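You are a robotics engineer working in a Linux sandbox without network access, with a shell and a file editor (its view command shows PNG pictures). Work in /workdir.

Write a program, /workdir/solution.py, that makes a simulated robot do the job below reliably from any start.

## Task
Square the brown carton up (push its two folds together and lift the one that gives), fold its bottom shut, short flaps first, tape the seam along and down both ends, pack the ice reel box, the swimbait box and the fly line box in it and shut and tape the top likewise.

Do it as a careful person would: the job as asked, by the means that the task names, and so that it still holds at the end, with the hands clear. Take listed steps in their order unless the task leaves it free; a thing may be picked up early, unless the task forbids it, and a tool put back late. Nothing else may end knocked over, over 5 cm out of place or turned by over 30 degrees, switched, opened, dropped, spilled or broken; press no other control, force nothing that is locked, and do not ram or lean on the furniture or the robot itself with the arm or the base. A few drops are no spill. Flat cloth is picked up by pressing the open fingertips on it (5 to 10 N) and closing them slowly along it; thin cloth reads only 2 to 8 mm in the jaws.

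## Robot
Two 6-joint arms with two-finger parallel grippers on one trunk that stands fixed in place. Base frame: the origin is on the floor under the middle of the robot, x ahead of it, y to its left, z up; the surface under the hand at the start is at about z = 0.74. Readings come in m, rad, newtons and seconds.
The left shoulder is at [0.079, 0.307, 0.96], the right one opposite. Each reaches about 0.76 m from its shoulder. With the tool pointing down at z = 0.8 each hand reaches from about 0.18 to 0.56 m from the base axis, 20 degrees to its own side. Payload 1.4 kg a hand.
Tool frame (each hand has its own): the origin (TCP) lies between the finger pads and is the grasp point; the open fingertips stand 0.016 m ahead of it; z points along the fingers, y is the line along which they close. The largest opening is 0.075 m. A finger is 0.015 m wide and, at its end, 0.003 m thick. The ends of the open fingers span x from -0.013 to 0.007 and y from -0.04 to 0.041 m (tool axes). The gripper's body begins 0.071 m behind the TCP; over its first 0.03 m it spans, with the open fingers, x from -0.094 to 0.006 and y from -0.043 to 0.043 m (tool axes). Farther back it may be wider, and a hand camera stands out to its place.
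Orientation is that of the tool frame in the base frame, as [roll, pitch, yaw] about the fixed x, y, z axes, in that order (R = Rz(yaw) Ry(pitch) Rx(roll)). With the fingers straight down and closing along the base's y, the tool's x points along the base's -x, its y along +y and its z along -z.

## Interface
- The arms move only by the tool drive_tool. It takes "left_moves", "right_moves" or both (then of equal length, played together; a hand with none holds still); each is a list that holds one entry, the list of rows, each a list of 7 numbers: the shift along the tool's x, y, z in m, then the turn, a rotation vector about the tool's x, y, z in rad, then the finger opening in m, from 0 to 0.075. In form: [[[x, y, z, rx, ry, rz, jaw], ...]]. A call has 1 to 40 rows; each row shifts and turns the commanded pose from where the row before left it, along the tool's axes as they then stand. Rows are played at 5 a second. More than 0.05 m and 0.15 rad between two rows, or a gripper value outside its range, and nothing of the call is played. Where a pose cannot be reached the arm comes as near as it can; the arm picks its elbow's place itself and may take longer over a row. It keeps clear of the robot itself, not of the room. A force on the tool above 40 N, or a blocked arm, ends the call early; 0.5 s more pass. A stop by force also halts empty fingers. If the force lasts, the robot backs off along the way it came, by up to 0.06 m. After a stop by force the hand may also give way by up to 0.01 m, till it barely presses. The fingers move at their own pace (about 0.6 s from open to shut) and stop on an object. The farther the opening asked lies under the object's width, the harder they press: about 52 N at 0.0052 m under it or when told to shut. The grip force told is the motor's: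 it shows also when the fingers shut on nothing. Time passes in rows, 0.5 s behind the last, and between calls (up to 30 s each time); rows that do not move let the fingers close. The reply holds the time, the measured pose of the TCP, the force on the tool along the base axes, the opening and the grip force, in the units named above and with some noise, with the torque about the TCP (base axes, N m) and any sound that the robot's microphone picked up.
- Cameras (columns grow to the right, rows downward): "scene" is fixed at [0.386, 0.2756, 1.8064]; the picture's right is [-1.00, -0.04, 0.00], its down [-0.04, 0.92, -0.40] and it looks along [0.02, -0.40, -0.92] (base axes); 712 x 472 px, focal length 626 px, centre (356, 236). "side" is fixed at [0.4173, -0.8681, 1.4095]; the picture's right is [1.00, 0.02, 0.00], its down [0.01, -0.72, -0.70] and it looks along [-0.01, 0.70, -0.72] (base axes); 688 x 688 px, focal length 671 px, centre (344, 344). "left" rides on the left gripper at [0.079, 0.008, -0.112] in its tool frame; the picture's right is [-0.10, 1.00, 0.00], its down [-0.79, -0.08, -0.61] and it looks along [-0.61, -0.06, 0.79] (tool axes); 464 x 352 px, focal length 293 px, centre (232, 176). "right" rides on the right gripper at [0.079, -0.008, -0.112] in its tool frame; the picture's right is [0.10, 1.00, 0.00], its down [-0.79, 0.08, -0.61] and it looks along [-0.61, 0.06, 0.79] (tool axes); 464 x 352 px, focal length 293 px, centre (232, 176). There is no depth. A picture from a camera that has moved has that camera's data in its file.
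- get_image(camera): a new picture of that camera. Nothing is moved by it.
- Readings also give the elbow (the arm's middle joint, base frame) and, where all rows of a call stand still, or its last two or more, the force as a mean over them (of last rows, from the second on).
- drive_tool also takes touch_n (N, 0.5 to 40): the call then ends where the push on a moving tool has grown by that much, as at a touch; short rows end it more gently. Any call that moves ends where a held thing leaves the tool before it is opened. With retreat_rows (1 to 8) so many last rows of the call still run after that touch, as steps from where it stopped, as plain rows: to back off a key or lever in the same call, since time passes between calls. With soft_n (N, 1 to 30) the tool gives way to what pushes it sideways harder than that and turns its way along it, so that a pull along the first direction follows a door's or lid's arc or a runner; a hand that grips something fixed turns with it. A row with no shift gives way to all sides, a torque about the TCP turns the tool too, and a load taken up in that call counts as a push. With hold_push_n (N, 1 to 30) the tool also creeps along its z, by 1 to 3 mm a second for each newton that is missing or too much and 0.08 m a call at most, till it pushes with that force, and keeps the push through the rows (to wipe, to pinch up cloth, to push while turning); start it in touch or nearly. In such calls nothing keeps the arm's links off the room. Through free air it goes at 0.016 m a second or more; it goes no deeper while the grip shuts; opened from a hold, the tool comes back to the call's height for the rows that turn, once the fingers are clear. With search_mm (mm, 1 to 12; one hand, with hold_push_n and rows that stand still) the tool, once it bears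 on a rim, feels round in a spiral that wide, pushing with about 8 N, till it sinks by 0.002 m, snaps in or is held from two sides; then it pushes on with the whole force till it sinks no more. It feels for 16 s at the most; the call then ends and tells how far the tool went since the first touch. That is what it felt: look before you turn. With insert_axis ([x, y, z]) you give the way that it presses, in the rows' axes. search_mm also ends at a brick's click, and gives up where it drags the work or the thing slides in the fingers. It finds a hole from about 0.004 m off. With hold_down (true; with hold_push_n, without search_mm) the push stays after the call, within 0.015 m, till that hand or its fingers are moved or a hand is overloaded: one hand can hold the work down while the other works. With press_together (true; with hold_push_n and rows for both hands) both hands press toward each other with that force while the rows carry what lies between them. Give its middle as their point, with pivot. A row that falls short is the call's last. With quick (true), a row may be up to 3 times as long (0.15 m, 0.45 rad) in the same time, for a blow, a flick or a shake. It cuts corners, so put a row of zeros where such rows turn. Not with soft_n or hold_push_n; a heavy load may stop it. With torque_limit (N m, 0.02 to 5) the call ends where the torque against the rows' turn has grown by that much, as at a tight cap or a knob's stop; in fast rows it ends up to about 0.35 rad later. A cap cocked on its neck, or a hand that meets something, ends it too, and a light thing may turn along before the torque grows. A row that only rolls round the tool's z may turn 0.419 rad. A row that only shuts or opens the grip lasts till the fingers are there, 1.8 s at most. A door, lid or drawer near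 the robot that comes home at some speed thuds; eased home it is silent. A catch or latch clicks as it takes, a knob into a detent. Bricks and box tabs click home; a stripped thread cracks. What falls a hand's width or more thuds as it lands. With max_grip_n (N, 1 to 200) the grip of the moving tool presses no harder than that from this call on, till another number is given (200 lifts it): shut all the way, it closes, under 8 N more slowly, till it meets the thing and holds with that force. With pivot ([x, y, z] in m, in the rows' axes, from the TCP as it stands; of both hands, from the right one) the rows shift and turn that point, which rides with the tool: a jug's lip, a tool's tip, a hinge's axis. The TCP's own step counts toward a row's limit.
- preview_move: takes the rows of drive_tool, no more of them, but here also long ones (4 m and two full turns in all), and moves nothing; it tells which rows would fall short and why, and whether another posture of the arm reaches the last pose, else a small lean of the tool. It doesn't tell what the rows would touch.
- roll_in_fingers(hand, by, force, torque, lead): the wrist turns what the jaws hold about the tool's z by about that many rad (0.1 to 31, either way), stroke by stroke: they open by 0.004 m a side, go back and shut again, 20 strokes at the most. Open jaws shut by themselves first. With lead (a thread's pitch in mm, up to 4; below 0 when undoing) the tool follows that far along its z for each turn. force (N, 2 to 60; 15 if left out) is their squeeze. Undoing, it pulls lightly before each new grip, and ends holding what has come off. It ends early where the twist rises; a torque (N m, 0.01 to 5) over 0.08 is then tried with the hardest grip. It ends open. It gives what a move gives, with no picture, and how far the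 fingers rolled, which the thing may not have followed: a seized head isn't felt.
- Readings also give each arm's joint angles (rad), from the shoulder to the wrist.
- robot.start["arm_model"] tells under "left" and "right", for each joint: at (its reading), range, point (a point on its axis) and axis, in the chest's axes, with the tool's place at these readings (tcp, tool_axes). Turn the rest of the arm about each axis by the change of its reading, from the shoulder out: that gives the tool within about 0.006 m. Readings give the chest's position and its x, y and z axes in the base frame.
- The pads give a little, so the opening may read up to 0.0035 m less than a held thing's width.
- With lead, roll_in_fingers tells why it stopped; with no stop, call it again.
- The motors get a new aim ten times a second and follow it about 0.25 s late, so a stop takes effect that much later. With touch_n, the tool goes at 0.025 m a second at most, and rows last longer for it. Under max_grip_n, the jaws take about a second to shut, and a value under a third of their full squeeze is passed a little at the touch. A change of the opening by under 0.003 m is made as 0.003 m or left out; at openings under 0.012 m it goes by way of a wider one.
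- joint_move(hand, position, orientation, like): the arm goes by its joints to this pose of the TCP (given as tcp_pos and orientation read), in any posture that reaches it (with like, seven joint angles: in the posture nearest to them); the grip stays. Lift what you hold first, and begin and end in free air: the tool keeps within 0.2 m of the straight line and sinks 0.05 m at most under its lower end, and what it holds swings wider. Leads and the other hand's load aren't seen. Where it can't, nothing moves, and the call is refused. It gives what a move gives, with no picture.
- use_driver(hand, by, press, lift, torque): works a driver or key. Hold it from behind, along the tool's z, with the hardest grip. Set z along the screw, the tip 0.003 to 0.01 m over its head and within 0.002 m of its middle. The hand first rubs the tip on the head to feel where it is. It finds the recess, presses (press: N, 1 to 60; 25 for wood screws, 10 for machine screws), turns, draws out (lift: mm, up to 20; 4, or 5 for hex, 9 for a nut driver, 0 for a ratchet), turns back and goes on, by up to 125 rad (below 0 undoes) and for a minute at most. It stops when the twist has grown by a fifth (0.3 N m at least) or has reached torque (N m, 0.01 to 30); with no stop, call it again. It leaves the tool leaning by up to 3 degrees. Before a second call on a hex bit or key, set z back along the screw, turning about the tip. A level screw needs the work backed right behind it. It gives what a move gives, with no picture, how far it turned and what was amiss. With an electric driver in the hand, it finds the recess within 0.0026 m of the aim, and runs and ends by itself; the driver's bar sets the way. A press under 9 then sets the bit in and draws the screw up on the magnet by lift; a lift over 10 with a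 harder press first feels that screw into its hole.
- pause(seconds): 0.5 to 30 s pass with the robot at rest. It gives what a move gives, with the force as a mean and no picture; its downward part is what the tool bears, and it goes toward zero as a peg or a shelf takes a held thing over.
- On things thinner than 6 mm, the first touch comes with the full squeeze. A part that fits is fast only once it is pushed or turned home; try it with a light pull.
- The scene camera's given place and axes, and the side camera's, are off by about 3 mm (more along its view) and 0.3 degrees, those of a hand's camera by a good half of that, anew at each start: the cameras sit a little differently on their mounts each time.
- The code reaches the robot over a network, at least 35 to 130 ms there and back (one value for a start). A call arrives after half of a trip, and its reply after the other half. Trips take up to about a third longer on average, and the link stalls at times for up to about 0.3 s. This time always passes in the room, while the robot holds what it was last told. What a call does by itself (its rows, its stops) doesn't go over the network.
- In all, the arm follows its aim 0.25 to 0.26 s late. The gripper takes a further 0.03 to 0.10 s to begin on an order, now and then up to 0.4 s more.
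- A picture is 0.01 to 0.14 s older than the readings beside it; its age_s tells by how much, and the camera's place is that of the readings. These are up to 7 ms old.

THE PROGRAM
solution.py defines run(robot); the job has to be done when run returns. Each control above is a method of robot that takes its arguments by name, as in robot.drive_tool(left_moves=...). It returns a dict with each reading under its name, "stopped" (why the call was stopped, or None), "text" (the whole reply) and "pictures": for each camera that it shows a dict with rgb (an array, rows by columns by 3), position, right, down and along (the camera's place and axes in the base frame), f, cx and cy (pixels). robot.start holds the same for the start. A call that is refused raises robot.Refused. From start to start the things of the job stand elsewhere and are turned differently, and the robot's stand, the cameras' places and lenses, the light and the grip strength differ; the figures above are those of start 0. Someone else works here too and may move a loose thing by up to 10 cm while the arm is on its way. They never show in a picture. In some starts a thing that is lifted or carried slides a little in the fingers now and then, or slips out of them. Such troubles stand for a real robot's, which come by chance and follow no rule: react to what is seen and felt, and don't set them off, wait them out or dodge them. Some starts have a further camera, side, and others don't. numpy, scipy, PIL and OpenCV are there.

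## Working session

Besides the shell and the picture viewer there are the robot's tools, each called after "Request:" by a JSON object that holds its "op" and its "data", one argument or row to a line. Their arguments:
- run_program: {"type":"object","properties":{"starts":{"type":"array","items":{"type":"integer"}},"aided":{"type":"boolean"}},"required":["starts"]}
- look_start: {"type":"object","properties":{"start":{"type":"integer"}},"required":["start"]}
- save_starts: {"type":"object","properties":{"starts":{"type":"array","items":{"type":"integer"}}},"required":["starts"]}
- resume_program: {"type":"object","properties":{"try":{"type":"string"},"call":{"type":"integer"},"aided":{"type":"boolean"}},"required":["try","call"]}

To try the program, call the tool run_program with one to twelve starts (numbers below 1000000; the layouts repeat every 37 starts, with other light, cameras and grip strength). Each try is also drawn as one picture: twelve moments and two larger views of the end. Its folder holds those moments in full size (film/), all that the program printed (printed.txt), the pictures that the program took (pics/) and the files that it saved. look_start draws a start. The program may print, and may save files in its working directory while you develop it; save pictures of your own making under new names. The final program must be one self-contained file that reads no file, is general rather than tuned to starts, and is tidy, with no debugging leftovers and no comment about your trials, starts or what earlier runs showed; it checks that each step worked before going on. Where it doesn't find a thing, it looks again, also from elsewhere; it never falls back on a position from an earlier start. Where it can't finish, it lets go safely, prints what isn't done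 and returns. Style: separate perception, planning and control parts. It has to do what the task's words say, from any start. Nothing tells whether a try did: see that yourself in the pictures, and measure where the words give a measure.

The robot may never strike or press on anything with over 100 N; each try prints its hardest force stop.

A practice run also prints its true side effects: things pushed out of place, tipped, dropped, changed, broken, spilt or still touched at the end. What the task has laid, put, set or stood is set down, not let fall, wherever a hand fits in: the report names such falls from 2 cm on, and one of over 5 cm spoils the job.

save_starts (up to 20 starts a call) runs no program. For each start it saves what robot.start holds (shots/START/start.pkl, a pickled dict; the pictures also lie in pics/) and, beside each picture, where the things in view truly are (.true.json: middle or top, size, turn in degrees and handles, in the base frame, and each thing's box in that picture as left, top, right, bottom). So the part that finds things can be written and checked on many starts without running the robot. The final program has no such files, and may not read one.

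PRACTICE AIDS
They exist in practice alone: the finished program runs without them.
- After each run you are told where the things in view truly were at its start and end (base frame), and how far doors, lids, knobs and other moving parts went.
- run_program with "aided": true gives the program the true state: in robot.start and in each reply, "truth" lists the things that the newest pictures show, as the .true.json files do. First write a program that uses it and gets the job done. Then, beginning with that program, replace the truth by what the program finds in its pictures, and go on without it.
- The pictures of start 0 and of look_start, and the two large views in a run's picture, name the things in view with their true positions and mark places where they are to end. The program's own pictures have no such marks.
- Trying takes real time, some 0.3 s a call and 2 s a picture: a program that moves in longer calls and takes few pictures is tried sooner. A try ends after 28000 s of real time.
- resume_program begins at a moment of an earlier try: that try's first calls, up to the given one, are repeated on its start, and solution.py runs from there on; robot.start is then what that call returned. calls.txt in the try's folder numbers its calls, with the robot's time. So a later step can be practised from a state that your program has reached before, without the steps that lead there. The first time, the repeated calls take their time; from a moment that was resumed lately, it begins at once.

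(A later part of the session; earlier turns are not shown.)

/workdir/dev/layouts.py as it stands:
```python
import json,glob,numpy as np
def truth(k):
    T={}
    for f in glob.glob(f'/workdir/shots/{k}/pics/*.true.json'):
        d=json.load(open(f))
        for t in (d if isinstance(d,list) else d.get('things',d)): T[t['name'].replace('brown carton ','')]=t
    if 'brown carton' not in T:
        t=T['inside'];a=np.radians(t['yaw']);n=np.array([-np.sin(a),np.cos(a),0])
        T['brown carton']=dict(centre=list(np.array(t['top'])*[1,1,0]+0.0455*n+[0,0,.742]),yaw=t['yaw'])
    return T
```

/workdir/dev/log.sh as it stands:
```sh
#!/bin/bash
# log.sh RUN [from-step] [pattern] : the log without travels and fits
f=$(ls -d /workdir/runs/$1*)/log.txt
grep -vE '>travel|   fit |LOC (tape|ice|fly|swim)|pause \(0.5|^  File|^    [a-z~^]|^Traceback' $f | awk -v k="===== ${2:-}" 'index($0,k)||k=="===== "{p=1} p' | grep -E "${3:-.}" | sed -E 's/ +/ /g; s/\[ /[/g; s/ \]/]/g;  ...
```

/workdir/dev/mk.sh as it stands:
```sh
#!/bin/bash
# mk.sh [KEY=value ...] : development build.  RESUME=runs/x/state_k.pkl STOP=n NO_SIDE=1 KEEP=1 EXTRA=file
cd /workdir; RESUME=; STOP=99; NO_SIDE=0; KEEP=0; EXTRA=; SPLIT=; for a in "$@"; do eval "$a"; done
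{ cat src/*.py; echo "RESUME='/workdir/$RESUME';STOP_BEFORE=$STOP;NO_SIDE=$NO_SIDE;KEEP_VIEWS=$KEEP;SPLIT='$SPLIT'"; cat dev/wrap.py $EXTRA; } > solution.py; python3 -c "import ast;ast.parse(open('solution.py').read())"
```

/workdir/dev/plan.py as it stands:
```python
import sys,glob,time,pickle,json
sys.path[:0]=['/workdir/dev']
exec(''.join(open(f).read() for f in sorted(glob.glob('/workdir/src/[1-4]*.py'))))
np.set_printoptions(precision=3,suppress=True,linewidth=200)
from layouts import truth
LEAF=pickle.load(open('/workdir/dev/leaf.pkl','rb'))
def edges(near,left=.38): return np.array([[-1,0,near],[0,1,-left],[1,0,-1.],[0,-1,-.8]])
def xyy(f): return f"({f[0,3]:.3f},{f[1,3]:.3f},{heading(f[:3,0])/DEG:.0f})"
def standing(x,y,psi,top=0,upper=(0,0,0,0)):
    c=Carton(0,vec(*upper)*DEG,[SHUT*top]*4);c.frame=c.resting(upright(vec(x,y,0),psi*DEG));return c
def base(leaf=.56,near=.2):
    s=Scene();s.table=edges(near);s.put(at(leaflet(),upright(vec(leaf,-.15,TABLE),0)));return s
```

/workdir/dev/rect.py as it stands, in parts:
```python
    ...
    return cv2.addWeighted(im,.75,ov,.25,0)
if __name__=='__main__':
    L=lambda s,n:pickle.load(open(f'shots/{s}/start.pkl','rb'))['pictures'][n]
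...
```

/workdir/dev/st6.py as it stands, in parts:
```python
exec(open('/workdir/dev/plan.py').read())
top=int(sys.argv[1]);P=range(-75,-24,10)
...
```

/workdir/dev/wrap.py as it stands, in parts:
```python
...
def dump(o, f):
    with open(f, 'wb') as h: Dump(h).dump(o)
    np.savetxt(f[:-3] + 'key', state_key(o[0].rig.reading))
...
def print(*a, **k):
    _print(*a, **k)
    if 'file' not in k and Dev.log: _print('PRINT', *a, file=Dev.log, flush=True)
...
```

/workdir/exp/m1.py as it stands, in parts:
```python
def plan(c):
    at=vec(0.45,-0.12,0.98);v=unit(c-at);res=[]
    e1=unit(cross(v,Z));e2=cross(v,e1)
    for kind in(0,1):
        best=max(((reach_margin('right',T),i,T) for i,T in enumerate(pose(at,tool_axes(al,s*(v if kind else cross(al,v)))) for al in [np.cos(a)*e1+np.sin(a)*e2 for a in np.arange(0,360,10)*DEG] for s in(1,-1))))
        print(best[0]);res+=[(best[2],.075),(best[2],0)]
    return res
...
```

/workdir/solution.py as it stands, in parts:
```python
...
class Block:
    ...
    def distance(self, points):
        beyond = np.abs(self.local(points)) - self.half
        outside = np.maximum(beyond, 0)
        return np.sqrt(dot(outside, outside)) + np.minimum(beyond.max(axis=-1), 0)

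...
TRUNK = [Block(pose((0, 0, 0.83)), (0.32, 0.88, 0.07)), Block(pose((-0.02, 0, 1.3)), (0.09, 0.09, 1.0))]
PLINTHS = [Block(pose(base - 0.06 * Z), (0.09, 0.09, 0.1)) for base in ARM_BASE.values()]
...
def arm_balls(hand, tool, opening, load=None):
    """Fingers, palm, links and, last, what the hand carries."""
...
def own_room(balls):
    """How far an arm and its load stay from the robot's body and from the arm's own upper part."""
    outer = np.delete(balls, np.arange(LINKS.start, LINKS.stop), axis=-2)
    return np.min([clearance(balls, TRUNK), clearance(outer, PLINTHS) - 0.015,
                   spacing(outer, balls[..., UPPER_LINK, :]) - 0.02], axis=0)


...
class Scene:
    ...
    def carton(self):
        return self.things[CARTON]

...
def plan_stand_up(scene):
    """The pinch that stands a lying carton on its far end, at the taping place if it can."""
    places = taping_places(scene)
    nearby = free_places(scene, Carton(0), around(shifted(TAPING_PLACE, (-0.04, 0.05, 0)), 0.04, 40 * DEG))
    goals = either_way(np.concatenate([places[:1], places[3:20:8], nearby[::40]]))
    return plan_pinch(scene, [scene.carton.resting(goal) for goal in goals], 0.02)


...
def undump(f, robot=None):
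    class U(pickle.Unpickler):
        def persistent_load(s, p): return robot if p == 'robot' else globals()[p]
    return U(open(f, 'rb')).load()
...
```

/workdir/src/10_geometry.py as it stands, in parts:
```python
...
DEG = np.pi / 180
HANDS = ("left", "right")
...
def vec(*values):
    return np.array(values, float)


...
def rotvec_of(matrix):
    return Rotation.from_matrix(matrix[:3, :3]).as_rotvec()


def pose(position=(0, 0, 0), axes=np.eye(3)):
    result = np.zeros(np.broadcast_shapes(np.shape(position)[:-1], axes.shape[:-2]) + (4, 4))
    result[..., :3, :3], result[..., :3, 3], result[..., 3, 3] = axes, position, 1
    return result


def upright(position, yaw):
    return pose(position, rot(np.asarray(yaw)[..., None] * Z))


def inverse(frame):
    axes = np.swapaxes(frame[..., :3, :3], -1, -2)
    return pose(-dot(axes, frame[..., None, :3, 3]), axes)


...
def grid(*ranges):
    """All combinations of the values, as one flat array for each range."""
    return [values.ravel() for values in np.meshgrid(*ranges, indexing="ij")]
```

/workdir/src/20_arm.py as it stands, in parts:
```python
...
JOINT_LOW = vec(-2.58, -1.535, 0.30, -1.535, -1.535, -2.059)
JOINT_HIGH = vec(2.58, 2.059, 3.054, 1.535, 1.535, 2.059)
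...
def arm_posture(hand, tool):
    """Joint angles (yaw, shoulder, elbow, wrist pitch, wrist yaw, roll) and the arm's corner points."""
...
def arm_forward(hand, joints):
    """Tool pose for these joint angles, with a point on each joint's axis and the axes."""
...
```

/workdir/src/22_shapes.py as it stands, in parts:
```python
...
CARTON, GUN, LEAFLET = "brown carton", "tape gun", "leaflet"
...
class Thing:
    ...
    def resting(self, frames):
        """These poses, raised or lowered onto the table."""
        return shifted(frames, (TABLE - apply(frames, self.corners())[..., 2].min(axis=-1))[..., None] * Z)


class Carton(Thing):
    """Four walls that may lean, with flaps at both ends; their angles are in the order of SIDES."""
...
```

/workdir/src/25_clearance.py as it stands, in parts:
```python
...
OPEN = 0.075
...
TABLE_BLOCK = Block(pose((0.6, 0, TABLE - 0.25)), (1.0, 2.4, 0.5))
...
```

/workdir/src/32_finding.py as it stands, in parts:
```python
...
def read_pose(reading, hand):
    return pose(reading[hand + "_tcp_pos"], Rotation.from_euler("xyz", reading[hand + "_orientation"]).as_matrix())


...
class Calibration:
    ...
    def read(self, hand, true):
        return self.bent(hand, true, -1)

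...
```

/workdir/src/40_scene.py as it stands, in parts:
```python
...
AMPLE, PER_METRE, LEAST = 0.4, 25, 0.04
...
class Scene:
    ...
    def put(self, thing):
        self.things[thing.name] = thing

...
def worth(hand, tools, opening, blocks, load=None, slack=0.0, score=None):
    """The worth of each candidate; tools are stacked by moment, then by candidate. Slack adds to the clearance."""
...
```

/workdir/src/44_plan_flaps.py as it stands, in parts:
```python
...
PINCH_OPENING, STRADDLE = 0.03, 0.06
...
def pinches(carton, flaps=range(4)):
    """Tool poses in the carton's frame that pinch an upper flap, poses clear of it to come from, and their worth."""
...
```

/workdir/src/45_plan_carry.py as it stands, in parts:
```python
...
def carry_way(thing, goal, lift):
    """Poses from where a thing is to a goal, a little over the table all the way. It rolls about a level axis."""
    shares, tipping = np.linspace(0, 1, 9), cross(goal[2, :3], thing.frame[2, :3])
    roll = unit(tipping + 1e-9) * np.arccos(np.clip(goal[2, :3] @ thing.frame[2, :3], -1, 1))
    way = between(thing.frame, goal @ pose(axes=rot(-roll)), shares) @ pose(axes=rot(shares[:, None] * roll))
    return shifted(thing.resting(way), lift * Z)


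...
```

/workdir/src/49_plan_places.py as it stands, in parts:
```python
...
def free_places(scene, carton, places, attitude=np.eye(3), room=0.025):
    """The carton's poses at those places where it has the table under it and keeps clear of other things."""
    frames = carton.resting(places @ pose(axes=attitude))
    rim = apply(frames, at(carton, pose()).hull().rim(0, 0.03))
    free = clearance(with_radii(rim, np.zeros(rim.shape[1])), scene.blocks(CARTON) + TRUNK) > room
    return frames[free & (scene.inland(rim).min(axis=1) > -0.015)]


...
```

```bash
cd /workdir; ls dev exp
```

```text
dev:
at.sh
cal1.py
cal2.py
crop.py
dry.py
dry_extra.py
dryrun.py
ed.py
fake.py
find.py
fitarm.py
fits.py
flaps.py
handview.py
items.py
lab.py
last.sh
lay.pkl
layouts.py
leaf.pkl
leaf.py
log.sh
maps.py
mk.sh
mont.py
nose.py
old44_turned.py
pack.py
plan.py
rect.py
roll.py
st1.py
st10.py
st11.py
st12.py
st13.py
st14.py
st15.py
st16.py
st17.py
st18.py
st19.py
st2.py
st20.py
st21.py
st22.py
st23.py
st24.py
st3.py
st4.py
st5.py
st6.py
st7.py
st8.py
st9.py
sum.py
sum2.py
t.py
tail.py
tip.py
tip2.py
tip3.py
tip4.py
vis.py
wrap.py

exp:
c1.py
f1.py
f2.py
f3.py
f4.py
f5.py
f6.py
f7.py
f8.py
f9.py
g1.py
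g2.py
h1.py
m1.py
p1.py
q1.py
q2.py
q3.py
q4.py
q5.py
q6.py
r1.py
sq1.py
sq2.py
sq3.py
sq4.py
sq5.py
sq6.py
sq7.py
sq8.py
stop1.py
t1.py
t2.py
t3.py
t4.py
t5.py
t6.py
t7.py
t8.py
```

```bash
cd /workdir; for r in 0 5 2; do W=190 dev/log.sh 074_start$r 4 | awk '/===== 5/{exit}1' | head -14; done
```

```text
[108 210s] ===== 4 standing the carton bottom up real=257
[113 220s] LOC C (.401,-.093,.817,-103) [sc, si, ri] err[0 -0.1 -0.2] +0.2d lean-10.6 up[0 0 0 0] w79 b 0 0 0 0 t 0 0 0 0 @.404,-.079,.742 y-103 t0
[114 223s] clasp:2493 | r[.328 .041 .802] e[1 -2 2] 0.5d F[-1 -1 0] g30 w79 b 0 0 0 0 t 0 0 0 0 @.404,-.079,.742 y-103 t0
[115 225s] fingers right 2.7mm 52.2N
[116 232s] pinch_carry:2506 | r[.488 -.261 .988] e[0 -1 -2] 1.0d F[0 0 0] g3 f2:lbf-3 w72 b -3 0 0 0 t 0 -0? 2 0 @.449,-.162,.876 y143 t89
[117 234s] pinch_carry:2507 | r[.489 -.261 .972] e[1 -1 3] 0.7d F[0 0 4] g3 f7:lbf-4 w72 b 2 0 0 0 t 0 -0? 2 -1 @.448,-.158,.870 y142 t91
[118 236s] fingers right 29.6mm 0.0N
[119 237s] pinch_carry:2510 | r[.418 -.309 1.019] e[2 -1 -1] 0.3d F[-1 0 -1] g30 w72 b 2 0 0 0 t 0 0 2 0 @.452,-.154,.866 y142 t90
[125 240s] LOC C (.390,-.200,.867,142) [ri, sc, si] err[0.4 -1.7 1] +0.5d lean-17.7 up[0 2 1 1] w72 b 2 0 0 0 t 0 0 2 0 @.452,-.154,.866 y142 t90
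[92 188s] ===== 4 standing the carton bottom up real=239
[97 198s] LOC C (.380,-.057,.818,-107) [sc, si, ri] err[5.1 0.6 -0.2] +0.1d lean-8.8 up[0 0 0 0] w81 b 0 0 0 0 t 1 0 0 0 @.378,-.047,.742 y-107 t0
[98 200s] ! ["right hand out of reach, approached as far as the arm can: row 4 (row 4: the arm would meet the robots body; short by .011 m and 0.0 rad)"]
PRINT trying again: right hand out of reach, approached as far as the arm can: row 4 (row 4: the arm would meet the robots body; short by .011 m and 0.0 rad)
[99 202s] withdraw:2148 | r[.274 .146 .934] e[-1 0 -1] 0.4d F[0 -2 0] g30 w81 b 0 0 0 0 t 1 0 0 0 @.378,-.047,.742 y-107 t0
[102 208s] LOC C (.379,-.057,.818,-106) [sc, si] err[4.2 0.8 -0.3] +0.3d lean-8.8 up[0 0 0 0] w81 b 0 0 0? 0 t 1? 0 0? 0 @.378,-.047,.742 y-107 t0
[102 208s] find ice reel box 15 40 0.38 2
[106 217s] LOC C (.380,-.057,.818,-107) [sc, si, ri] err[5 0.6 -0.2] +0.1d lean-8.8 up[0 0 0 0] w81 b 0 0 0 0 t 1 0 0 0 @.378,-.047,.742 y-107 t0
[107 218s] ! ["right hand out of reach, approached as far as the arm can: row 3 (row 3: the arm would meet the robots body; short by .004 m and 0.0 rad)"]
PRINT trying again: right hand out of reach, approached as far as the arm can: row 3 (row 3: the arm would meet the robots body; short by .004 m and 0.0 rad)
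[108 221s] withdraw:2148 | r[.273 .146 .931] e[0 0 -3] 0.4d F[0 -4 -1] g30 w81 b 0 0 0 0 t 1 0 0 0 @.378,-.047,.742 y-107 t0
[112 228s] LOC C (.379,-.057,.818,-106) [sc, si] err[4.2 0.8 -0.2] +0.3d lean-8.8 up[0 0 0 0] w81 b 0 0 0? 0 t 1? 0 0? 0 @.378,-.047,.742 y-107 t0
[112 228s] find ice reel box 14 40 0.35 2
[117 237s] LOC C (.379,-.057,.818,-106) [sc, si, ri] err[3.8 0.3 -0.2] +0.5d lean-8.6 up[0 0 0 0] w81 b 0 0 0 0 t 1 0 0 0 @.378,-.047,.742 y-107 t0
[133 239s] ===== 4 standing the carton bottom up real=301
[139 254s] LOC C (.405,-.091,.818,-105) [sc, si, ri] err[0.3 2.3 -0.2] -0.0d lean-7.9 up[0 0 1 0] w82 b 0 0 0 0 t 0 0 0 0 @.407,-.083,.742 y-105 t0
[140 257s] clasp:2493 | r[.336 .045 .784] e[0 -3 0] 0.9d F[-1 -2 0] g30 w82 b 0 0 0 0 t 0 0 0 0 @.407,-.083,.742 y-105 t0
[141 258s] fingers right 2.6mm 51.9N
[142 266s] pinch_carry:2506 | r[.483 -.191 .988] e[-1 -2 -2] 1.4d F[1 -1 0] g3 f2:lbf-3 P14:bbf+2 w82 b -3 0 0 0 t 0 0? 0 0 @.408,-.116,.878 y155 t90
[143 267s] pinch_carry:2507 | r[.484 -.191 .969] e[-1 -2 -1] 1.2d F[1 0 1] g3 f6:lbf-4 P14:bbf-4 w81 b 2 0 0 0 t 0 0? 0 0 @.404,-.114,.870 y155 t91
[144 268s] fingers right 29.5mm 0.0N
[145 270s] pinch_carry:2510 | r[.435 -.259 1.017] e[-2 2 -2] 0.9d F[1 0 -1] g30 w81 b 1 0 0 0 t 0 0 0 0 @.405,-.110,.866 y155 t90
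[151 272s] LOC C (.364,-.172,.867,155) [ri, sc, si] err[1.4 2.5 1] -0.1d lean-8.5 up[1 0 1 0] w81 b 1 0 0 0 t 0 0 0 0 @.405,-.110,.866 y155 t90
```

```bash
cd /workdir; cat > dev/st25.py <<'E'
exec(open('/workdir/dev/plan.py').read())
from multiprocessing import Pool
def study(start, lean=-5, leaf=.62, top=4):
    sc=base(leaf); c=Carton(lean*DEG); c.frame=c.resting(upright(vec(start[0],start[1],0),start[2]*DEG)@pose(axes=np.column_stack([X,Z,-Y]))); sc.put(c)
    x,y,dy=grid(np.arange(.31,.50,.045),np.arange(-.25,.16,.08),np.arange(-75,76,25))
    goals=free_places(sc,Carton(0),upright(np.column_stack([x,y,0*x]),(start[2]+dy)*DEG),room=.012)
    blocks=sc.blocks(CARTON)+[TABLE_BLOCK]; out=[]
    for flapi in range(4):
        G,H,fits=pinches(c,[flapi])
        for hand in HANDS:
            first=worth(hand,c.frame@np.array([H,G]),PINCH_OPENING,blocks,score=fits)
            keep=np.argsort(-first)[:min(np.sum(first>LEAST),300)]
            if not len(keep): continue
            res=[]
            for goal in goals:
                way=carry_way(c,goal,.02)
                tools=np.concatenate([way[::2,None]@G[keep],[goal@H[keep]]])
                s=worth(hand,tools,.01,blocks,score=first[keep]); k=s.argmax(); res.append((s[k],xyy(goal),(c.frame@G[keep][k])[:3,2].round(1),(goal@G[keep][k])[:3,2].round(1)))
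            res.sort(key=lambda r:-r[0])
            if res[0][0]>0.02: out.append(f"  flap{flapi} {hand} first {first.max():.2f} n>.1:{sum(r[0]>.1 for r in res)} "+' '.join(f"{r[0]:.2f}{r[1]}" for r in res[:top])+f" {res[0][2]}->{res[0][3]}")
    return f"{start} ({len(goals)} goals)\n"+'\n'.join(out)
if __name__=='__main__':
    starts=eval(sys.argv[1])
    with Pool(2) as p:
        for o in p.imap(study,starts): print(o,flush=True)
E
time python3 dev/st25.py "[(.41,-.09,-105),(.41,-.09,-90),(.41,-.09,-120),(.44,-.09,-105),(.41,-.02,-105),(.41,-.15,-105)]"
```

```text
(0.41, -0.09, -105) (161 goals)
  flap1 right first 0.25 n>.1:1 0.12(0.310,-0.170,-180) 0.07(0.355,-0.170,-180) 0.03(0.310,-0.090,-180) -0.16(0.355,-0.090,-180) [ 0.5 -0.1 -0.9]->[ 0.1  0.9 -0.5]
(0.41, -0.09, -90) (157 goals)

(0.41, -0.09, -120) (156 goals)
  flap1 right first 0.34 n>.1:1 0.14(0.355,-0.250,165) 0.05(0.355,-0.170,-170) -0.00(0.400,-0.250,165) -0.02(0.355,-0.170,165) [ 0.5 -0.2 -0.9]->[ 0.3  0.8 -0.5]
(0.44, -0.09, -105) (161 goals)
  flap0 right first 0.04 n>.1:0 0.04(0.310,-0.090,-180) 0.04(0.310,-0.010,-180) 0.04(0.310,0.070,-180) 0.04(0.310,0.150,-180) [ 0.6 -0.1 -0.8]->[ 0.1  0.8 -0.6]
  flap1 left first 0.09 n>.1:0 0.04(0.355,0.070,-30) 0.02(0.355,-0.010,-30) 0.00(0.400,0.070,-30) -0.01(0.400,-0.010,-30) [ 0.9 -0.2 -0.3]->[-0.2 -0.3 -0.9]
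  flap1 right first 0.23 n>.1:1 0.11(0.310,-0.170,-180) 0.07(0.310,-0.250,-180) 0.04(0.355,-0.250,-180) -0.01(0.355,-0.170,-180) [ 0.5 -0.1 -0.9]->[ 0.1  0.9 -0.5]
(0.41, -0.02, -105) (161 goals)
  flap1 right first 0.27 n>.1:0 0.05(0.310,-0.170,-180) -0.16(0.355,-0.170,-180) -0.17(0.310,-0.250,-180) -0.26(0.355,-0.250,-180) [ 0.5 -0.1 -0.9]->[ 0.1  0.9 -0.5]
(0.41, -0.15, -105) (161 goals)
  flap1 right first 0.22 n>.1:2 0.13(0.310,-0.090,-180) 0.12(0.310,-0.170,-180) 0.07(0.355,-0.170,-180) 0.03(0.355,-0.090,-180) [ 0.5 -0.1 -0.9]->[ 0.1  0.9 -0.5]
real	0m4.217s
user	0m7.316s
sys	0m0.300s
```

```bash
cd /workdir; sed -i 's/np.arange(-75,76,25)/np.arange(-165,166,15)/' dev/st25.py; time python3 dev/st25.py "[(.41,-.09,-105),(.41,-.09,-90),(.41,-.09,-120),(.44,-.09,-105),(.41,-.02,-105),(.41,-.15,-105),(.47,-.09,-105),(.45,-.15,-90),(.45,-.0,-90),(.42,-.1,-135)]"
```

```text
(0.41, -0.09, -105) (528 goals)
  flap1 right first 0.25 n>.1:7 0.19(0.310,-0.250,105) 0.18(0.310,-0.250,120) 0.13(0.355,-0.250,150) 0.12(0.310,-0.170,-180) [ 0.5 -0.1 -0.9]->[ 0.9  0.2 -0.5]
(0.41, -0.09, -90) (528 goals)
  flap1 right first 0.06 n>.1:0 0.06(0.310,-0.250,105) 0.06(0.310,-0.250,120) 0.04(0.310,-0.170,-180) 0.04(0.355,-0.250,150) [ 0.5  0.1 -0.9]->[ 0.9  0.2 -0.5]
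(0.41, -0.09, -120) (532 goals)
  flap1 left first 0.13 n>.1:0 0.07(0.355,0.150,0) 0.07(0.400,0.150,0) 0.06(0.355,0.070,-15) 0.06(0.310,0.150,0) [ 0.8 -0.4 -0.3]->[-0.  -0.3 -0.9]
  flap1 right first 0.34 n>.1:6 0.14(0.310,-0.250,120) 0.14(0.310,-0.170,-180) 0.14(0.355,-0.250,165) 0.12(0.355,-0.250,150) [ 0.5 -0.2 -0.9]->[ 0.8  0.4 -0.5]
(0.44, -0.09, -105) (528 goals)
  flap0 right first 0.04 n>.1:0 0.04(0.310,-0.250,90) 0.04(0.310,-0.250,105) 0.04(0.310,-0.170,90) 0.04(0.310,-0.170,105) [ 0.6 -0.1 -0.8]->[ 0.8 -0.1 -0.6]
  flap1 left first 0.09 n>.1:0 0.07(0.355,0.150,0) 0.06(0.310,0.150,0) 0.06(0.400,0.150,0) 0.06(0.355,0.070,-15) [ 0.9 -0.2 -0.3]->[-0.  -0.3 -0.9]
  flap1 right first 0.23 n>.1:4 0.14(0.310,-0.250,105) 0.14(0.310,-0.250,120) 0.13(0.310,-0.250,90) 0.11(0.310,-0.170,-180) [ 0.5 -0.1 -0.9]->[ 0.9  0.2 -0.5]
(0.41, -0.02, -105) (528 goals)
  flap1 right first 0.27 n>.1:0 0.06(0.355,-0.250,165) 0.05(0.310,-0.170,-180) 0.02(0.310,-0.250,120) 0.02(0.355,-0.250,150) [ 0.5 -0.1 -0.9]->[ 0.3  0.8 -0.5]
(0.41, -0.15, -105) (528 goals)
  flap1 right first 0.22 n>.1:12 0.21(0.310,-0.250,105) 0.21(0.310,-0.250,120) 0.16(0.310,-0.170,120) 0.13(0.355,-0.250,150) [ 0.5 -0.1 -0.9]->[ 0.9  0.2 -0.5]
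(0.47, -0.09, -105) (528 goals)
  flap1 left first 0.20 n>.1:0 0.07(0.355,0.150,0) 0.07(0.310,0.150,0) 0.06(0.400,0.150,0) 0.05(0.355,0.070,-15) [ 0.9 -0.2 -0.3]->[-0.  -0.3 -0.9]
  flap1 right first 0.20 n>.1:1 0.11(0.310,-0.250,-180) 0.10(0.400,-0.250,30) 0.09(0.355,-0.170,45) 0.09(0.310,-0.090,60) [ 0.6 -0.1 -0.8]->[ 0.1  0.8 -0.6]
(0.45, -0.15, -90) (528 goals)

(0.45, -0.0, -90) (528 goals)

(0.42, -0.1, -135) (539 goals)
  flap1 left first 0.20 n>.1:0 0.07(0.355,0.150,0) 0.07(0.400,0.150,0) 0.07(0.310,0.150,0) 0.07(0.355,0.070,-15) [ 0.7 -0.6 -0.3]->[-0.  -0.3 -0.9]
  flap1 right first 0.12 n>.1:2 0.12(0.310,-0.170,-180) 0.11(0.355,-0.250,165) 0.01(0.310,-0.250,-180) -0.04(0.355,-0.170,-180) [ 0.4 -0.3 -0.9]->[ 0.1  0.9 -0.5]
real	0m8.536s
user	0m15.856s
sys	0m0.383s
```

```bash
cd /workdir; cat > dev/st26.py <<'E'
exec(open('/workdir/dev/plan.py').read())
from multiprocessing import Pool
def lie(start,lean):
    c=Carton(lean*DEG); c.frame=c.resting(upright(vec(start[0],start[1],0),start[2]*DEG)@pose(axes=np.column_stack([X,Z,-Y]))); return c
def study(start, lean=-5, leaf=.62, top=5):
    sc=base(leaf); c=lie(start,lean); sc.put(c)
    x,y,dy=grid(np.arange(.37,.50,.04),np.arange(-.25,.16,.08),np.arange(-180,180,15))
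    goals=free_places(sc,Carton(0),upright(np.column_stack([x,y,0*x]),(dy)*DEG),room=.012)
    blocks=sc.blocks(CARTON)+[TABLE_BLOCK]; out=[]
    for flapi in range(4):
        G,H,fits=pinches(c,[flapi])
        for hand in HANDS:
            first=worth(hand,c.frame@np.array([H,G]),PINCH_OPENING,blocks,score=fits)
            keep=np.argsort(-first)[:min(np.sum(first>LEAST),300)]
            if not len(keep): continue
            res=[]
            for goal in goals:
                tools=np.array([goal@G[keep],goal@H[keep]])
                s=worth(hand,tools,.01,blocks,score=first[keep]); k=s.argmax(); res.append((s[k],xyy(goal),arm_posture(hand,c.frame@G[keep][k])[0].round(1),arm_posture(hand,goal@G[keep][k])[0].round(1)))
            res.sort(key=lambda r:-r[0])
            if res[0][0]>0.02: out.append(f"  flap{flapi} {hand} first {first.max():.2f} n>.1:{sum(r[0]>.1 for r in res)} "+' '.join(f"{r[0]:.2f}{r[1]}" for r in res[:top])+f" {res[0][2]}->{res[0][3]}")
    return f"{start} ({len(goals)} goals)\n"+'\n'.join(out)
if __name__=='__main__':
    starts=eval(sys.argv[1])
    with Pool(2) as p:
        for o in p.imap(study,starts): print(o,flush=True)
E
time python3 dev/st26.py "[(.41,-.09,-105),(.41,-.09,-90),(.41,-.09,-120),(.44,-.09,-105),(.41,-.02,-105),(.41,-.15,-105),(.47,-.09,-105),(.41,-.15,-120)]"
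```

```text
(0.41, -0.09, -105) (486 goals)
  flap1 right first 0.25 n>.1:167 0.25(0.370,-0.250,60) 0.25(0.370,-0.250,105) 0.25(0.370,-0.250,120) 0.25(0.370,-0.250,135) 0.25(0.370,-0.170,75) [ 1.2  0.7  1.8  0.5 -0.7 -1.7]->[ 0.1 -0.6  2.5  0.5 -0.5  0.5]
(0.41, -0.09, -90) (486 goals)
  flap0 left first 0.04 n>.1:0 0.04(0.370,-0.250,30) 0.04(0.370,-0.250,45) 0.04(0.370,-0.250,60) 0.04(0.370,-0.250,75) 0.04(0.370,-0.250,90) [-1.3  1.2  0.8  1.   0.7  1.9]->[-0.8  1.   0.6  0.7 -0.2  0.2]
  flap1 right first 0.06 n>.1:0 0.06(0.370,-0.250,60) 0.06(0.370,-0.250,105) 0.06(0.370,-0.250,120) 0.06(0.370,-0.250,135) 0.06(0.370,-0.250,150) [ 1.2  0.4  2.1  0.3 -0.4 -2. ]->[ 0.2 -0.8  2.6  0.4 -0.7  0.5]
(0.41, -0.09, -120) (486 goals)
  flap1 left first 0.13 n>.1:10 0.13(0.370,-0.010,-15) 0.13(0.370,0.070,-15) 0.13(0.410,-0.010,-15) 0.13(0.410,0.150,0) 0.13(0.450,0.070,0) [-0.8  0.5  2.7 -1.3  0.3 -0. ]->[-0.7  0.1  1.8  1.1 -0.3 -1.9]
  flap1 right first 0.34 n>.1:187 0.34(0.370,-0.250,60) 0.34(0.370,-0.250,75) 0.34(0.370,-0.250,90) 0.34(0.370,-0.250,105) 0.34(0.370,-0.250,120) [ 1.1  1.   1.3  0.8 -0.7 -1.4]->[-0.  -0.5  2.4  0.5 -0.5  0.4]
(0.44, -0.09, -105) (486 goals)
  flap0 right first 0.04 n>.1:0 0.04(0.370,-0.250,60) 0.04(0.370,-0.250,75) 0.04(0.370,-0.250,90) 0.04(0.370,-0.250,105) 0.04(0.370,-0.250,150) [ 0.9  0.   2.8  0.  -0.6 -2. ]->[ 0.7  0.2  1.8  0.9 -0.8  1.2]
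  flap1 left first 0.09 n>.1:0 0.09(0.370,-0.090,-30) 0.09(0.370,-0.010,-30) 0.09(0.370,-0.010,-15) 0.09(0.370,0.070,-15) 0.09(0.370,0.150,0) [-0.9  0.6  2.6 -1.2  0.7 -0.2]->[-0.8  0.4  1.5  1.2 -0.3 -1.8]
  flap1 right first 0.23 n>.1:185 0.23(0.370,-0.250,60) 0.23(0.370,-0.250,90) 0.23(0.370,-0.250,105) 0.23(0.370,-0.250,120) 0.23(0.370,-0.250,135) [ 1.1  0.8  1.8  0.4 -0.7 -1.8]->[ 0.1 -0.6  2.5  0.5 -0.5  0.5]
(0.41, -0.02, -105) (486 goals)
  flap1 right first 0.27 n>.1:167 0.27(0.370,-0.250,105) 0.27(0.370,-0.250,120) 0.27(0.370,-0.250,135) 0.27(0.370,-0.250,150) 0.27(0.370,-0.170,75) [ 1.2  0.9  1.4  0.7 -0.5 -1.7]->[-0.3 -0.3  2.4  0.   0.4 -0.3]
(0.41, -0.15, -105) (486 goals)
  flap1 right first 0.22 n>.1:167 0.22(0.370,-0.250,60) 0.22(0.370,-0.250,105) 0.22(0.370,-0.250,120) 0.22(0.370,-0.250,135) 0.22(0.370,-0.250,150) [ 1.1  0.5  2.1  0.3 -0.7 -1.8]->[ 0.1 -0.6  2.5  0.5 -0.5  0.5]
(0.47, -0.09, -105) (486 goals)
  flap1 left first 0.20 n>.1:11 0.18(0.410,-0.010,-15) 0.17(0.410,0.150,0) 0.16(0.370,0.150,0) 0.16(0.450,0.150,0) 0.16(0.370,0.070,-15) [-0.9  0.6  2.6 -1.2  0.6 -0.2]->[-0.6  0.2  1.7  1.1 -0.3 -1.9]
  flap1 right first 0.20 n>.1:187 0.20(0.370,-0.250,45) 0.20(0.370,-0.250,60) 0.20(0.370,-0.250,75) 0.20(0.370,-0.250,90) 0.20(0.370,-0.250,105) [ 1.1  0.9  1.7  0.2 -0.8 -1.9]->[ 0.1 -0.4  2.3  0.8 -0.5  0.8]
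(0.41, -0.15, -120) (486 goals)
  flap1 left first 0.20 n>.1:11 0.18(0.410,-0.010,-15) 0.17(0.410,0.150,0) 0.16(0.370,0.150,0) 0.16(0.450,0.150,0) 0.16(0.370,0.070,-15) [-0.9  0.6  2.6 -1.2  0.4 -0.1]->[-0.6  0.2  1.7  1.1 -0.3 -1.9]
  flap1 right first 0.37 n>.1:187 0.37(0.370,-0.250,75) 0.37(0.370,-0.250,90) 0.37(0.370,-0.250,105) 0.37(0.370,-0.250,120) 0.37(0.370,-0.170,75) [ 1.1  0.9  1.7  0.6 -0.9 -1.4]->[-0.2 -0.4  2.3  0.6 -0.1  0.1]
real	0m8.296s
user	0m15.087s
sys	0m0.326s
```

```bash
cd /workdir; grep -B1 -A2 "robot's body" runs/074_start5/log.txt | cut -c1-200 | head -8; cat > /tmp/a.py <<'E'
exec(open('solution.py').read())
job=undump(f'runs/074_start5/state_4.pkl')[0]; sc=job.scene
w,hand,grip,hover,way=plan_stand_up(sc)
for t in (sc.carton.frame@hover, sc.carton.frame@grip):
    b=arm_balls(hand,t,.03); j,pts=arm_posture(hand,t); print(t[:3,3],t[:3,2],t[:3,0],j,np.array(pts), own_room(b))
    for B in TRUNK+PLINTHS:
        d=B.distance(b[:,:3])-b[:,3]; print(d.argmin(),d.min(),b[d.argmin()])
E
python3 /tmp/a.py; cat exp/m1.py | head -30; cat src/42_plan_looks.py
```

```text
exp/p1.py:19:        r=robot.preview_move(left_moves=[[rows(L.cmd['left'],T['left'])]],right_moves=[[rows(L.cmd['right'],T['right'])]])
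[97 198s] LOC brown carton (0.380,-0.057,0.818,-107) ['sc', 'si', 'ri'] err[ 5.1  0.6 -0.2] +0.1d lean-8.8 up[-0.  0.  0.  0.]  w81 b -0 0 0 0 t 1 0 0 0 @0.378,-0.047,0.742 y-107 t0
[98 200s]    ! ["right hand out of reach, approached as far as the arm can: row 4 (row 4: the arm would meet the robot's body; short by 0.011 m and 0.0 rad)"]
PRINT trying again: right hand out of reach, approached as far as the arm can: row 4 (row 4: the arm would meet the robot's body; short by 0.011 m and 0.0 rad)
[99 202s] withdraw:2148 | r[0.274 0.146 0.934] e[-1.  0. -1.] 0.4d F[-0. -2.  0.] g30 w81 b -0 0 0 0 t 1 0 0 0 @0.378,-0.047,0.742 y-107 t0
[100 208s] clear_hands:2367>travel | r[ 0.267 -0.441  0.958] e[ 0.  1. -2.] 1.1d F[ 0. -0. -0.] g30 
--
[106 217s] LOC brown carton (0.380,-0.057,0.818,-107) ['sc', 'si', 'ri'] err[ 5.   0.6 -0.2] +0.1d lean-8.8 up[-0.  0.  0.  0.]  w81 b -0 0 0 0 t 1 0 0 0 @0.378,-0.047,0.742 y-107 t0
[107 218s]    ! ["right hand out of reach, approached as far as the arm can: row 3 (row 3: the arm would meet the robot's body; short by 0.004 m and 0.0 rad)"]
[0.263 0.083 0.886] [ 0.52  -0.01  -0.854] [ 0.808 -0.319  0.495] [ 1.369  0.59   1.629  0.813 -0.537 -1.475] [[ 0.064 -0.28   0.96 ]
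 [ 0.093 -0.137  1.179]
 [ 0.14   0.09   1.08 ]
 [ 0.141  0.098  1.006]] 0.014727568645627225
11 0.014727568645627225 [0.15  0.087 0.892 0.012]
52 0.04698151773838095 [ 0.112 -0.046  1.139  0.04 ]
48 0.10719105280222102 [0.148 0.132 1.01  0.036]
58 -0.03999999999999995 [ 0.064 -0.28   0.96   0.05 ]
[0.315 0.082 0.8  ] [ 0.52  -0.01  -0.854] [ 0.808 -0.319  0.495] [ 1.247  0.782  1.686  0.493 -0.519 -1.615] [[ 0.066 -0.281  0.96 ]
 [ 0.126 -0.105  1.147]
 [ 0.189  0.085  0.993]
 [ 0.193  0.097  0.921]] 0.011568440032198774
41 0.011568440032198774 [0.19  0.11  0.852 0.018]
54 0.06695892554430631 [ 0.126 -0.105  1.147  0.05 ]
48 0.12371108930391467 [0.204 0.13  0.927 0.036]
58 -0.03999999999999995 [ 0.066 -0.281  0.96   0.05 ]
def plan(c):
    at=vec(0.45,-0.12,0.98);v=unit(c-at);res=[]
    e1=unit(cross(v,Z));e2=cross(v,e1)
    for kind in(0,1):
        best=max(((reach_margin('right',T),i,T) for i,T in enumerate(pose(at,tool_axes(al,s*(v if kind else cross(al,v)))) for al in [np.cos(a)*e1+np.sin(a)*e2 for a in np.arange(0,360,10)*DEG] for s in(1,-1))))
        print(best[0]);res+=[(best[2],.075),(best[2],0)]
    return res
def run(robot):
    L=Lab(robot);out=[]
    p=L.img('side');c=np.array(p['position']);print(c)
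    for T,j in plan(c):
        r=robot.joint_move(hand='right',position=list(T[:3,3]),orientation=list(Rotation.from_matrix(T[:3,:3]).as_euler('xyz')));L.take(r);L.cmd['right']=T
        L.go(right=T,rj=j,still=4)
        p=L.img('side');out.append((p,L.at('right'),L.at('left'),j))
        pickle.dump(out,open('m1.pkl','wb'))
# ----------------------------------------------------------------------------------------------
# Planning: where to look from, and where to wait
# ----------------------------------------------------------------------------------------------

@functools.cache
def postures(hand):
    """Many roomy postures of an arm over the table, as joint angles and tool poses."""
    random = np.random.default_rng(0)
    joints = random.uniform(JOINT_LOW + 0.2, JOINT_HIGH - 0.2, (200000, 6))
    joints[:, 0] = SIDE[hand] * random.uniform(-1.3, 0.7, len(joints))
    tools = arm_forward(hand, joints)[0]
    x, _, z = tools[:, :3, 3].T
    keep = (x > 0.2) & (z > 0.8) & (z < 1.15) & (tools[:, 2, 2] < 0.2)
    keep &= np.abs(arm_posture(hand, tools)[0] - joints).max(axis=-1) < 0.01
    joints, tools = joints[keep], tools[keep]
    keep = own_room(arm_balls(hand, tools, OPEN)) > 0.04
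    return joints[keep], tools[keep]


def stride(first, second):
    """How far apart two postures are, by the joint that takes longest."""
    return np.abs((first - second) * (1, 1, 1, 0.6, 0.5, 0.4)).max(axis=-1)


def plan_look(scene, hand, mount, now, other_arm, points, unlike=(), facing=None, distance=0.33):
    """A tool pose from which the hand's camera sees the points: near to the present one and unlike earlier ones.

    Where the points lie on a face, facing is its normal.
    """
    joints, tools = postures(hand)
    cameras = tools @ mount
    across, down, depth = np.moveaxis(apply(inverse(cameras), points), -1, 0)
    seen = (depth > 0.14) & (np.abs(across) < 0.7 * depth) & (down > -0.54 * depth) & (down < 0.2 * depth)
    score = seen.mean(axis=1) - 2 * np.abs(depth.mean(axis=1) - distance)
    score -= 0.15 * stride(joints, arm_posture(hand, now)[0])
    if len(unlike):
        earlier = arm_posture(hand, np.array(unlike))[0]
        score += 0.5 * np.minimum(np.linalg.norm(joints[:, None] - earlier, axis=-1).min(axis=1), 1.6)
    if facing is not None:
        score += 1.5 * np.minimum(unit(cameras[:, :3, 3] - points.mean(axis=0)) @ facing, 0.75)
    order = np.argsort(-score)[:1500]
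    balls = arm_balls(hand, tools[order], OPEN)
    order = order[(clearance(balls, scene.blocks() + [TABLE_BLOCK]) > 0.04) & (apart(balls, other_arm) > 0.25)][:80]
    if not len(order):
        raise Mishap("the arms find no way to take a look")
    hidden = [np.any([block.hides(eye, points) for block in TRUNK + scene.blocks()
                      if block.distance(points).max() > 0.005], axis=0).mean() for eye in cameras[order, :3, 3]]
    return tools[order[np.argmax(score[order] - hidden)]]


def plan_rest(hand, eyes):
    """A pose to wait in, drawn back to the side, that hides little of the work from these fixed cameras."""
    yaw, out, height = grid(SIDE[hand] * np.arange(0.2, 1.3, 0.2), vec(0.2, 0.25), vec(0.96, 1.04, 1.12))
    outward = swung(X, Y, yaw)
    tools = pose(ARM_BASE[hand] * (1, 1, 0) + out[:, None] * outward + height[:, None] * Z,
                 tool_axes(swung(-Z, outward, 3 * (height - 0.9)), -outward))
    balls = arm_balls(hand, tools, OPEN)[:, PALM.start:]
    score = np.minimum(reach_margin(hand, tools), 0.3) + 5 * np.minimum(own_room(arm_balls(hand, tools, OPEN)), 0.04)
    points = np.column_stack(grid(np.linspace(0.25, 0.55, 5), np.linspace(-0.35, 0.15, 7), (0.76, 0.9)))
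    for eye in eyes:
        rays, toward = unit(points - eye), balls[..., :3] - eye
        misses = np.sqrt(dot(toward, toward)[..., None] - np.maximum(toward @ rays.T, 0) ** 2) - balls[..., 3:]
        score -= (misses.min(axis=1) < 0).mean(axis=1) + (np.linalg.norm(toward, axis=-1).min(axis=1) < 0.2)
    return tools[np.argmax(score - 0.05 * np.abs(np.abs(yaw) - 0.6))]


def plan_withdrawal(scene, hand, tool, opening, other_arm, load=None):
    """A short straight way out from wherever a hand has stopped."""
    back = -tool[:3, 2]
    home = unit((ARM_BASE[hand] + 0.2 * X - tool[:3, 3]) * (1, 1, 0))
    ways = unit(np.array([back, back + Z, Z + 0.01 * back, Z + home, back + home + Z, back + home, Z - home]))
    ends = shifted(tool, np.vstack([length * ways for length in (0.09, 0.06, 0.03)]))
    blocks = [block for thing in scene.things.values() for block in thing.blocks()] + TRUNK + [TABLE_BLOCK]
    rooms = [np.minimum(clearance(balls, blocks), spacing(balls, other_arm) - 0.03)
             for balls in (arm_balls(hand, shifted(tool, share * (ends[:, :3, 3] - tool[:3, 3])), opening, load)
                           for share in (0.25, 0.5, 1))]
    score = np.minimum(rooms, 0.05).sum(axis=0) + np.minimum(reach_margin(hand, ends) - LEAST, 0)
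    return ends[np.argmax(score)]
```

```bash
cd /workdir; cat > exp/b1.py <<'E'
def run(robot):
    import pickle
    rng = np.random.default_rng(int(abs(robot.start['right_tcp_pos'][1]) * 1e4)); out = []
    hand = 'right'; now = read_pose(robot.start, hand); j0 = arm_posture(hand, now)[0]
    J = rng.uniform(JOINT_LOW + .05, JOINT_HIGH - .05, (400000, 6)); J[:, 0] = rng.uniform(-1.2, 1.5, len(J))
    T = arm_forward(hand, J)[0]; x, y, z = T[:, :3, 3].T
    k = (x > .12) & (x < .4) & (z > .75) & (z < 1.1) & (y < .16) & (T[:, 2, 2] < .1) & (np.abs(arm_posture(hand, T)[0] - J).max(axis=-1) < .01)
    J, T = J[k], T[k]; r = own_room(arm_balls(hand, T, OPEN)); k = (r < .02) & (r > -.04); J, T = J[k], T[k]
    w = np.where(J[:, 0] > .6, 3., 1.); order = rng.choice(len(J), 330, replace=False, p=w / w.sum())
    for i in order:
        mid = J[i].copy(); mid[1] -= .1; mid[2] = min(mid[2], 1.5); mid[1] = min(mid[1], .2)
        line = np.vstack([np.linspace(j0, mid, 13)[1:], np.linspace(mid, J[i], 29)[1:]]); tools = arm_forward(hand, line)[0]
        steps = inverse(np.concatenate([now[None], tools[:-1]])) @ tools
        rows = [[*map(float, s[:3, 3]), *map(float, rotvec_of(s)), OPEN] for s in steps]
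        try: text = robot.preview_move(right_moves=[rows])['text']
        except robot.Refused as e: text = 'REFUSED ' + str(e)
        out.append((line, text))
        if len(out) < 3: print(text[:400])
    pickle.dump(out, open('b1.pkl', 'wb'))
E
dev/mk.sh EXTRA=exp/b1.py
```

```text
(no output)
```

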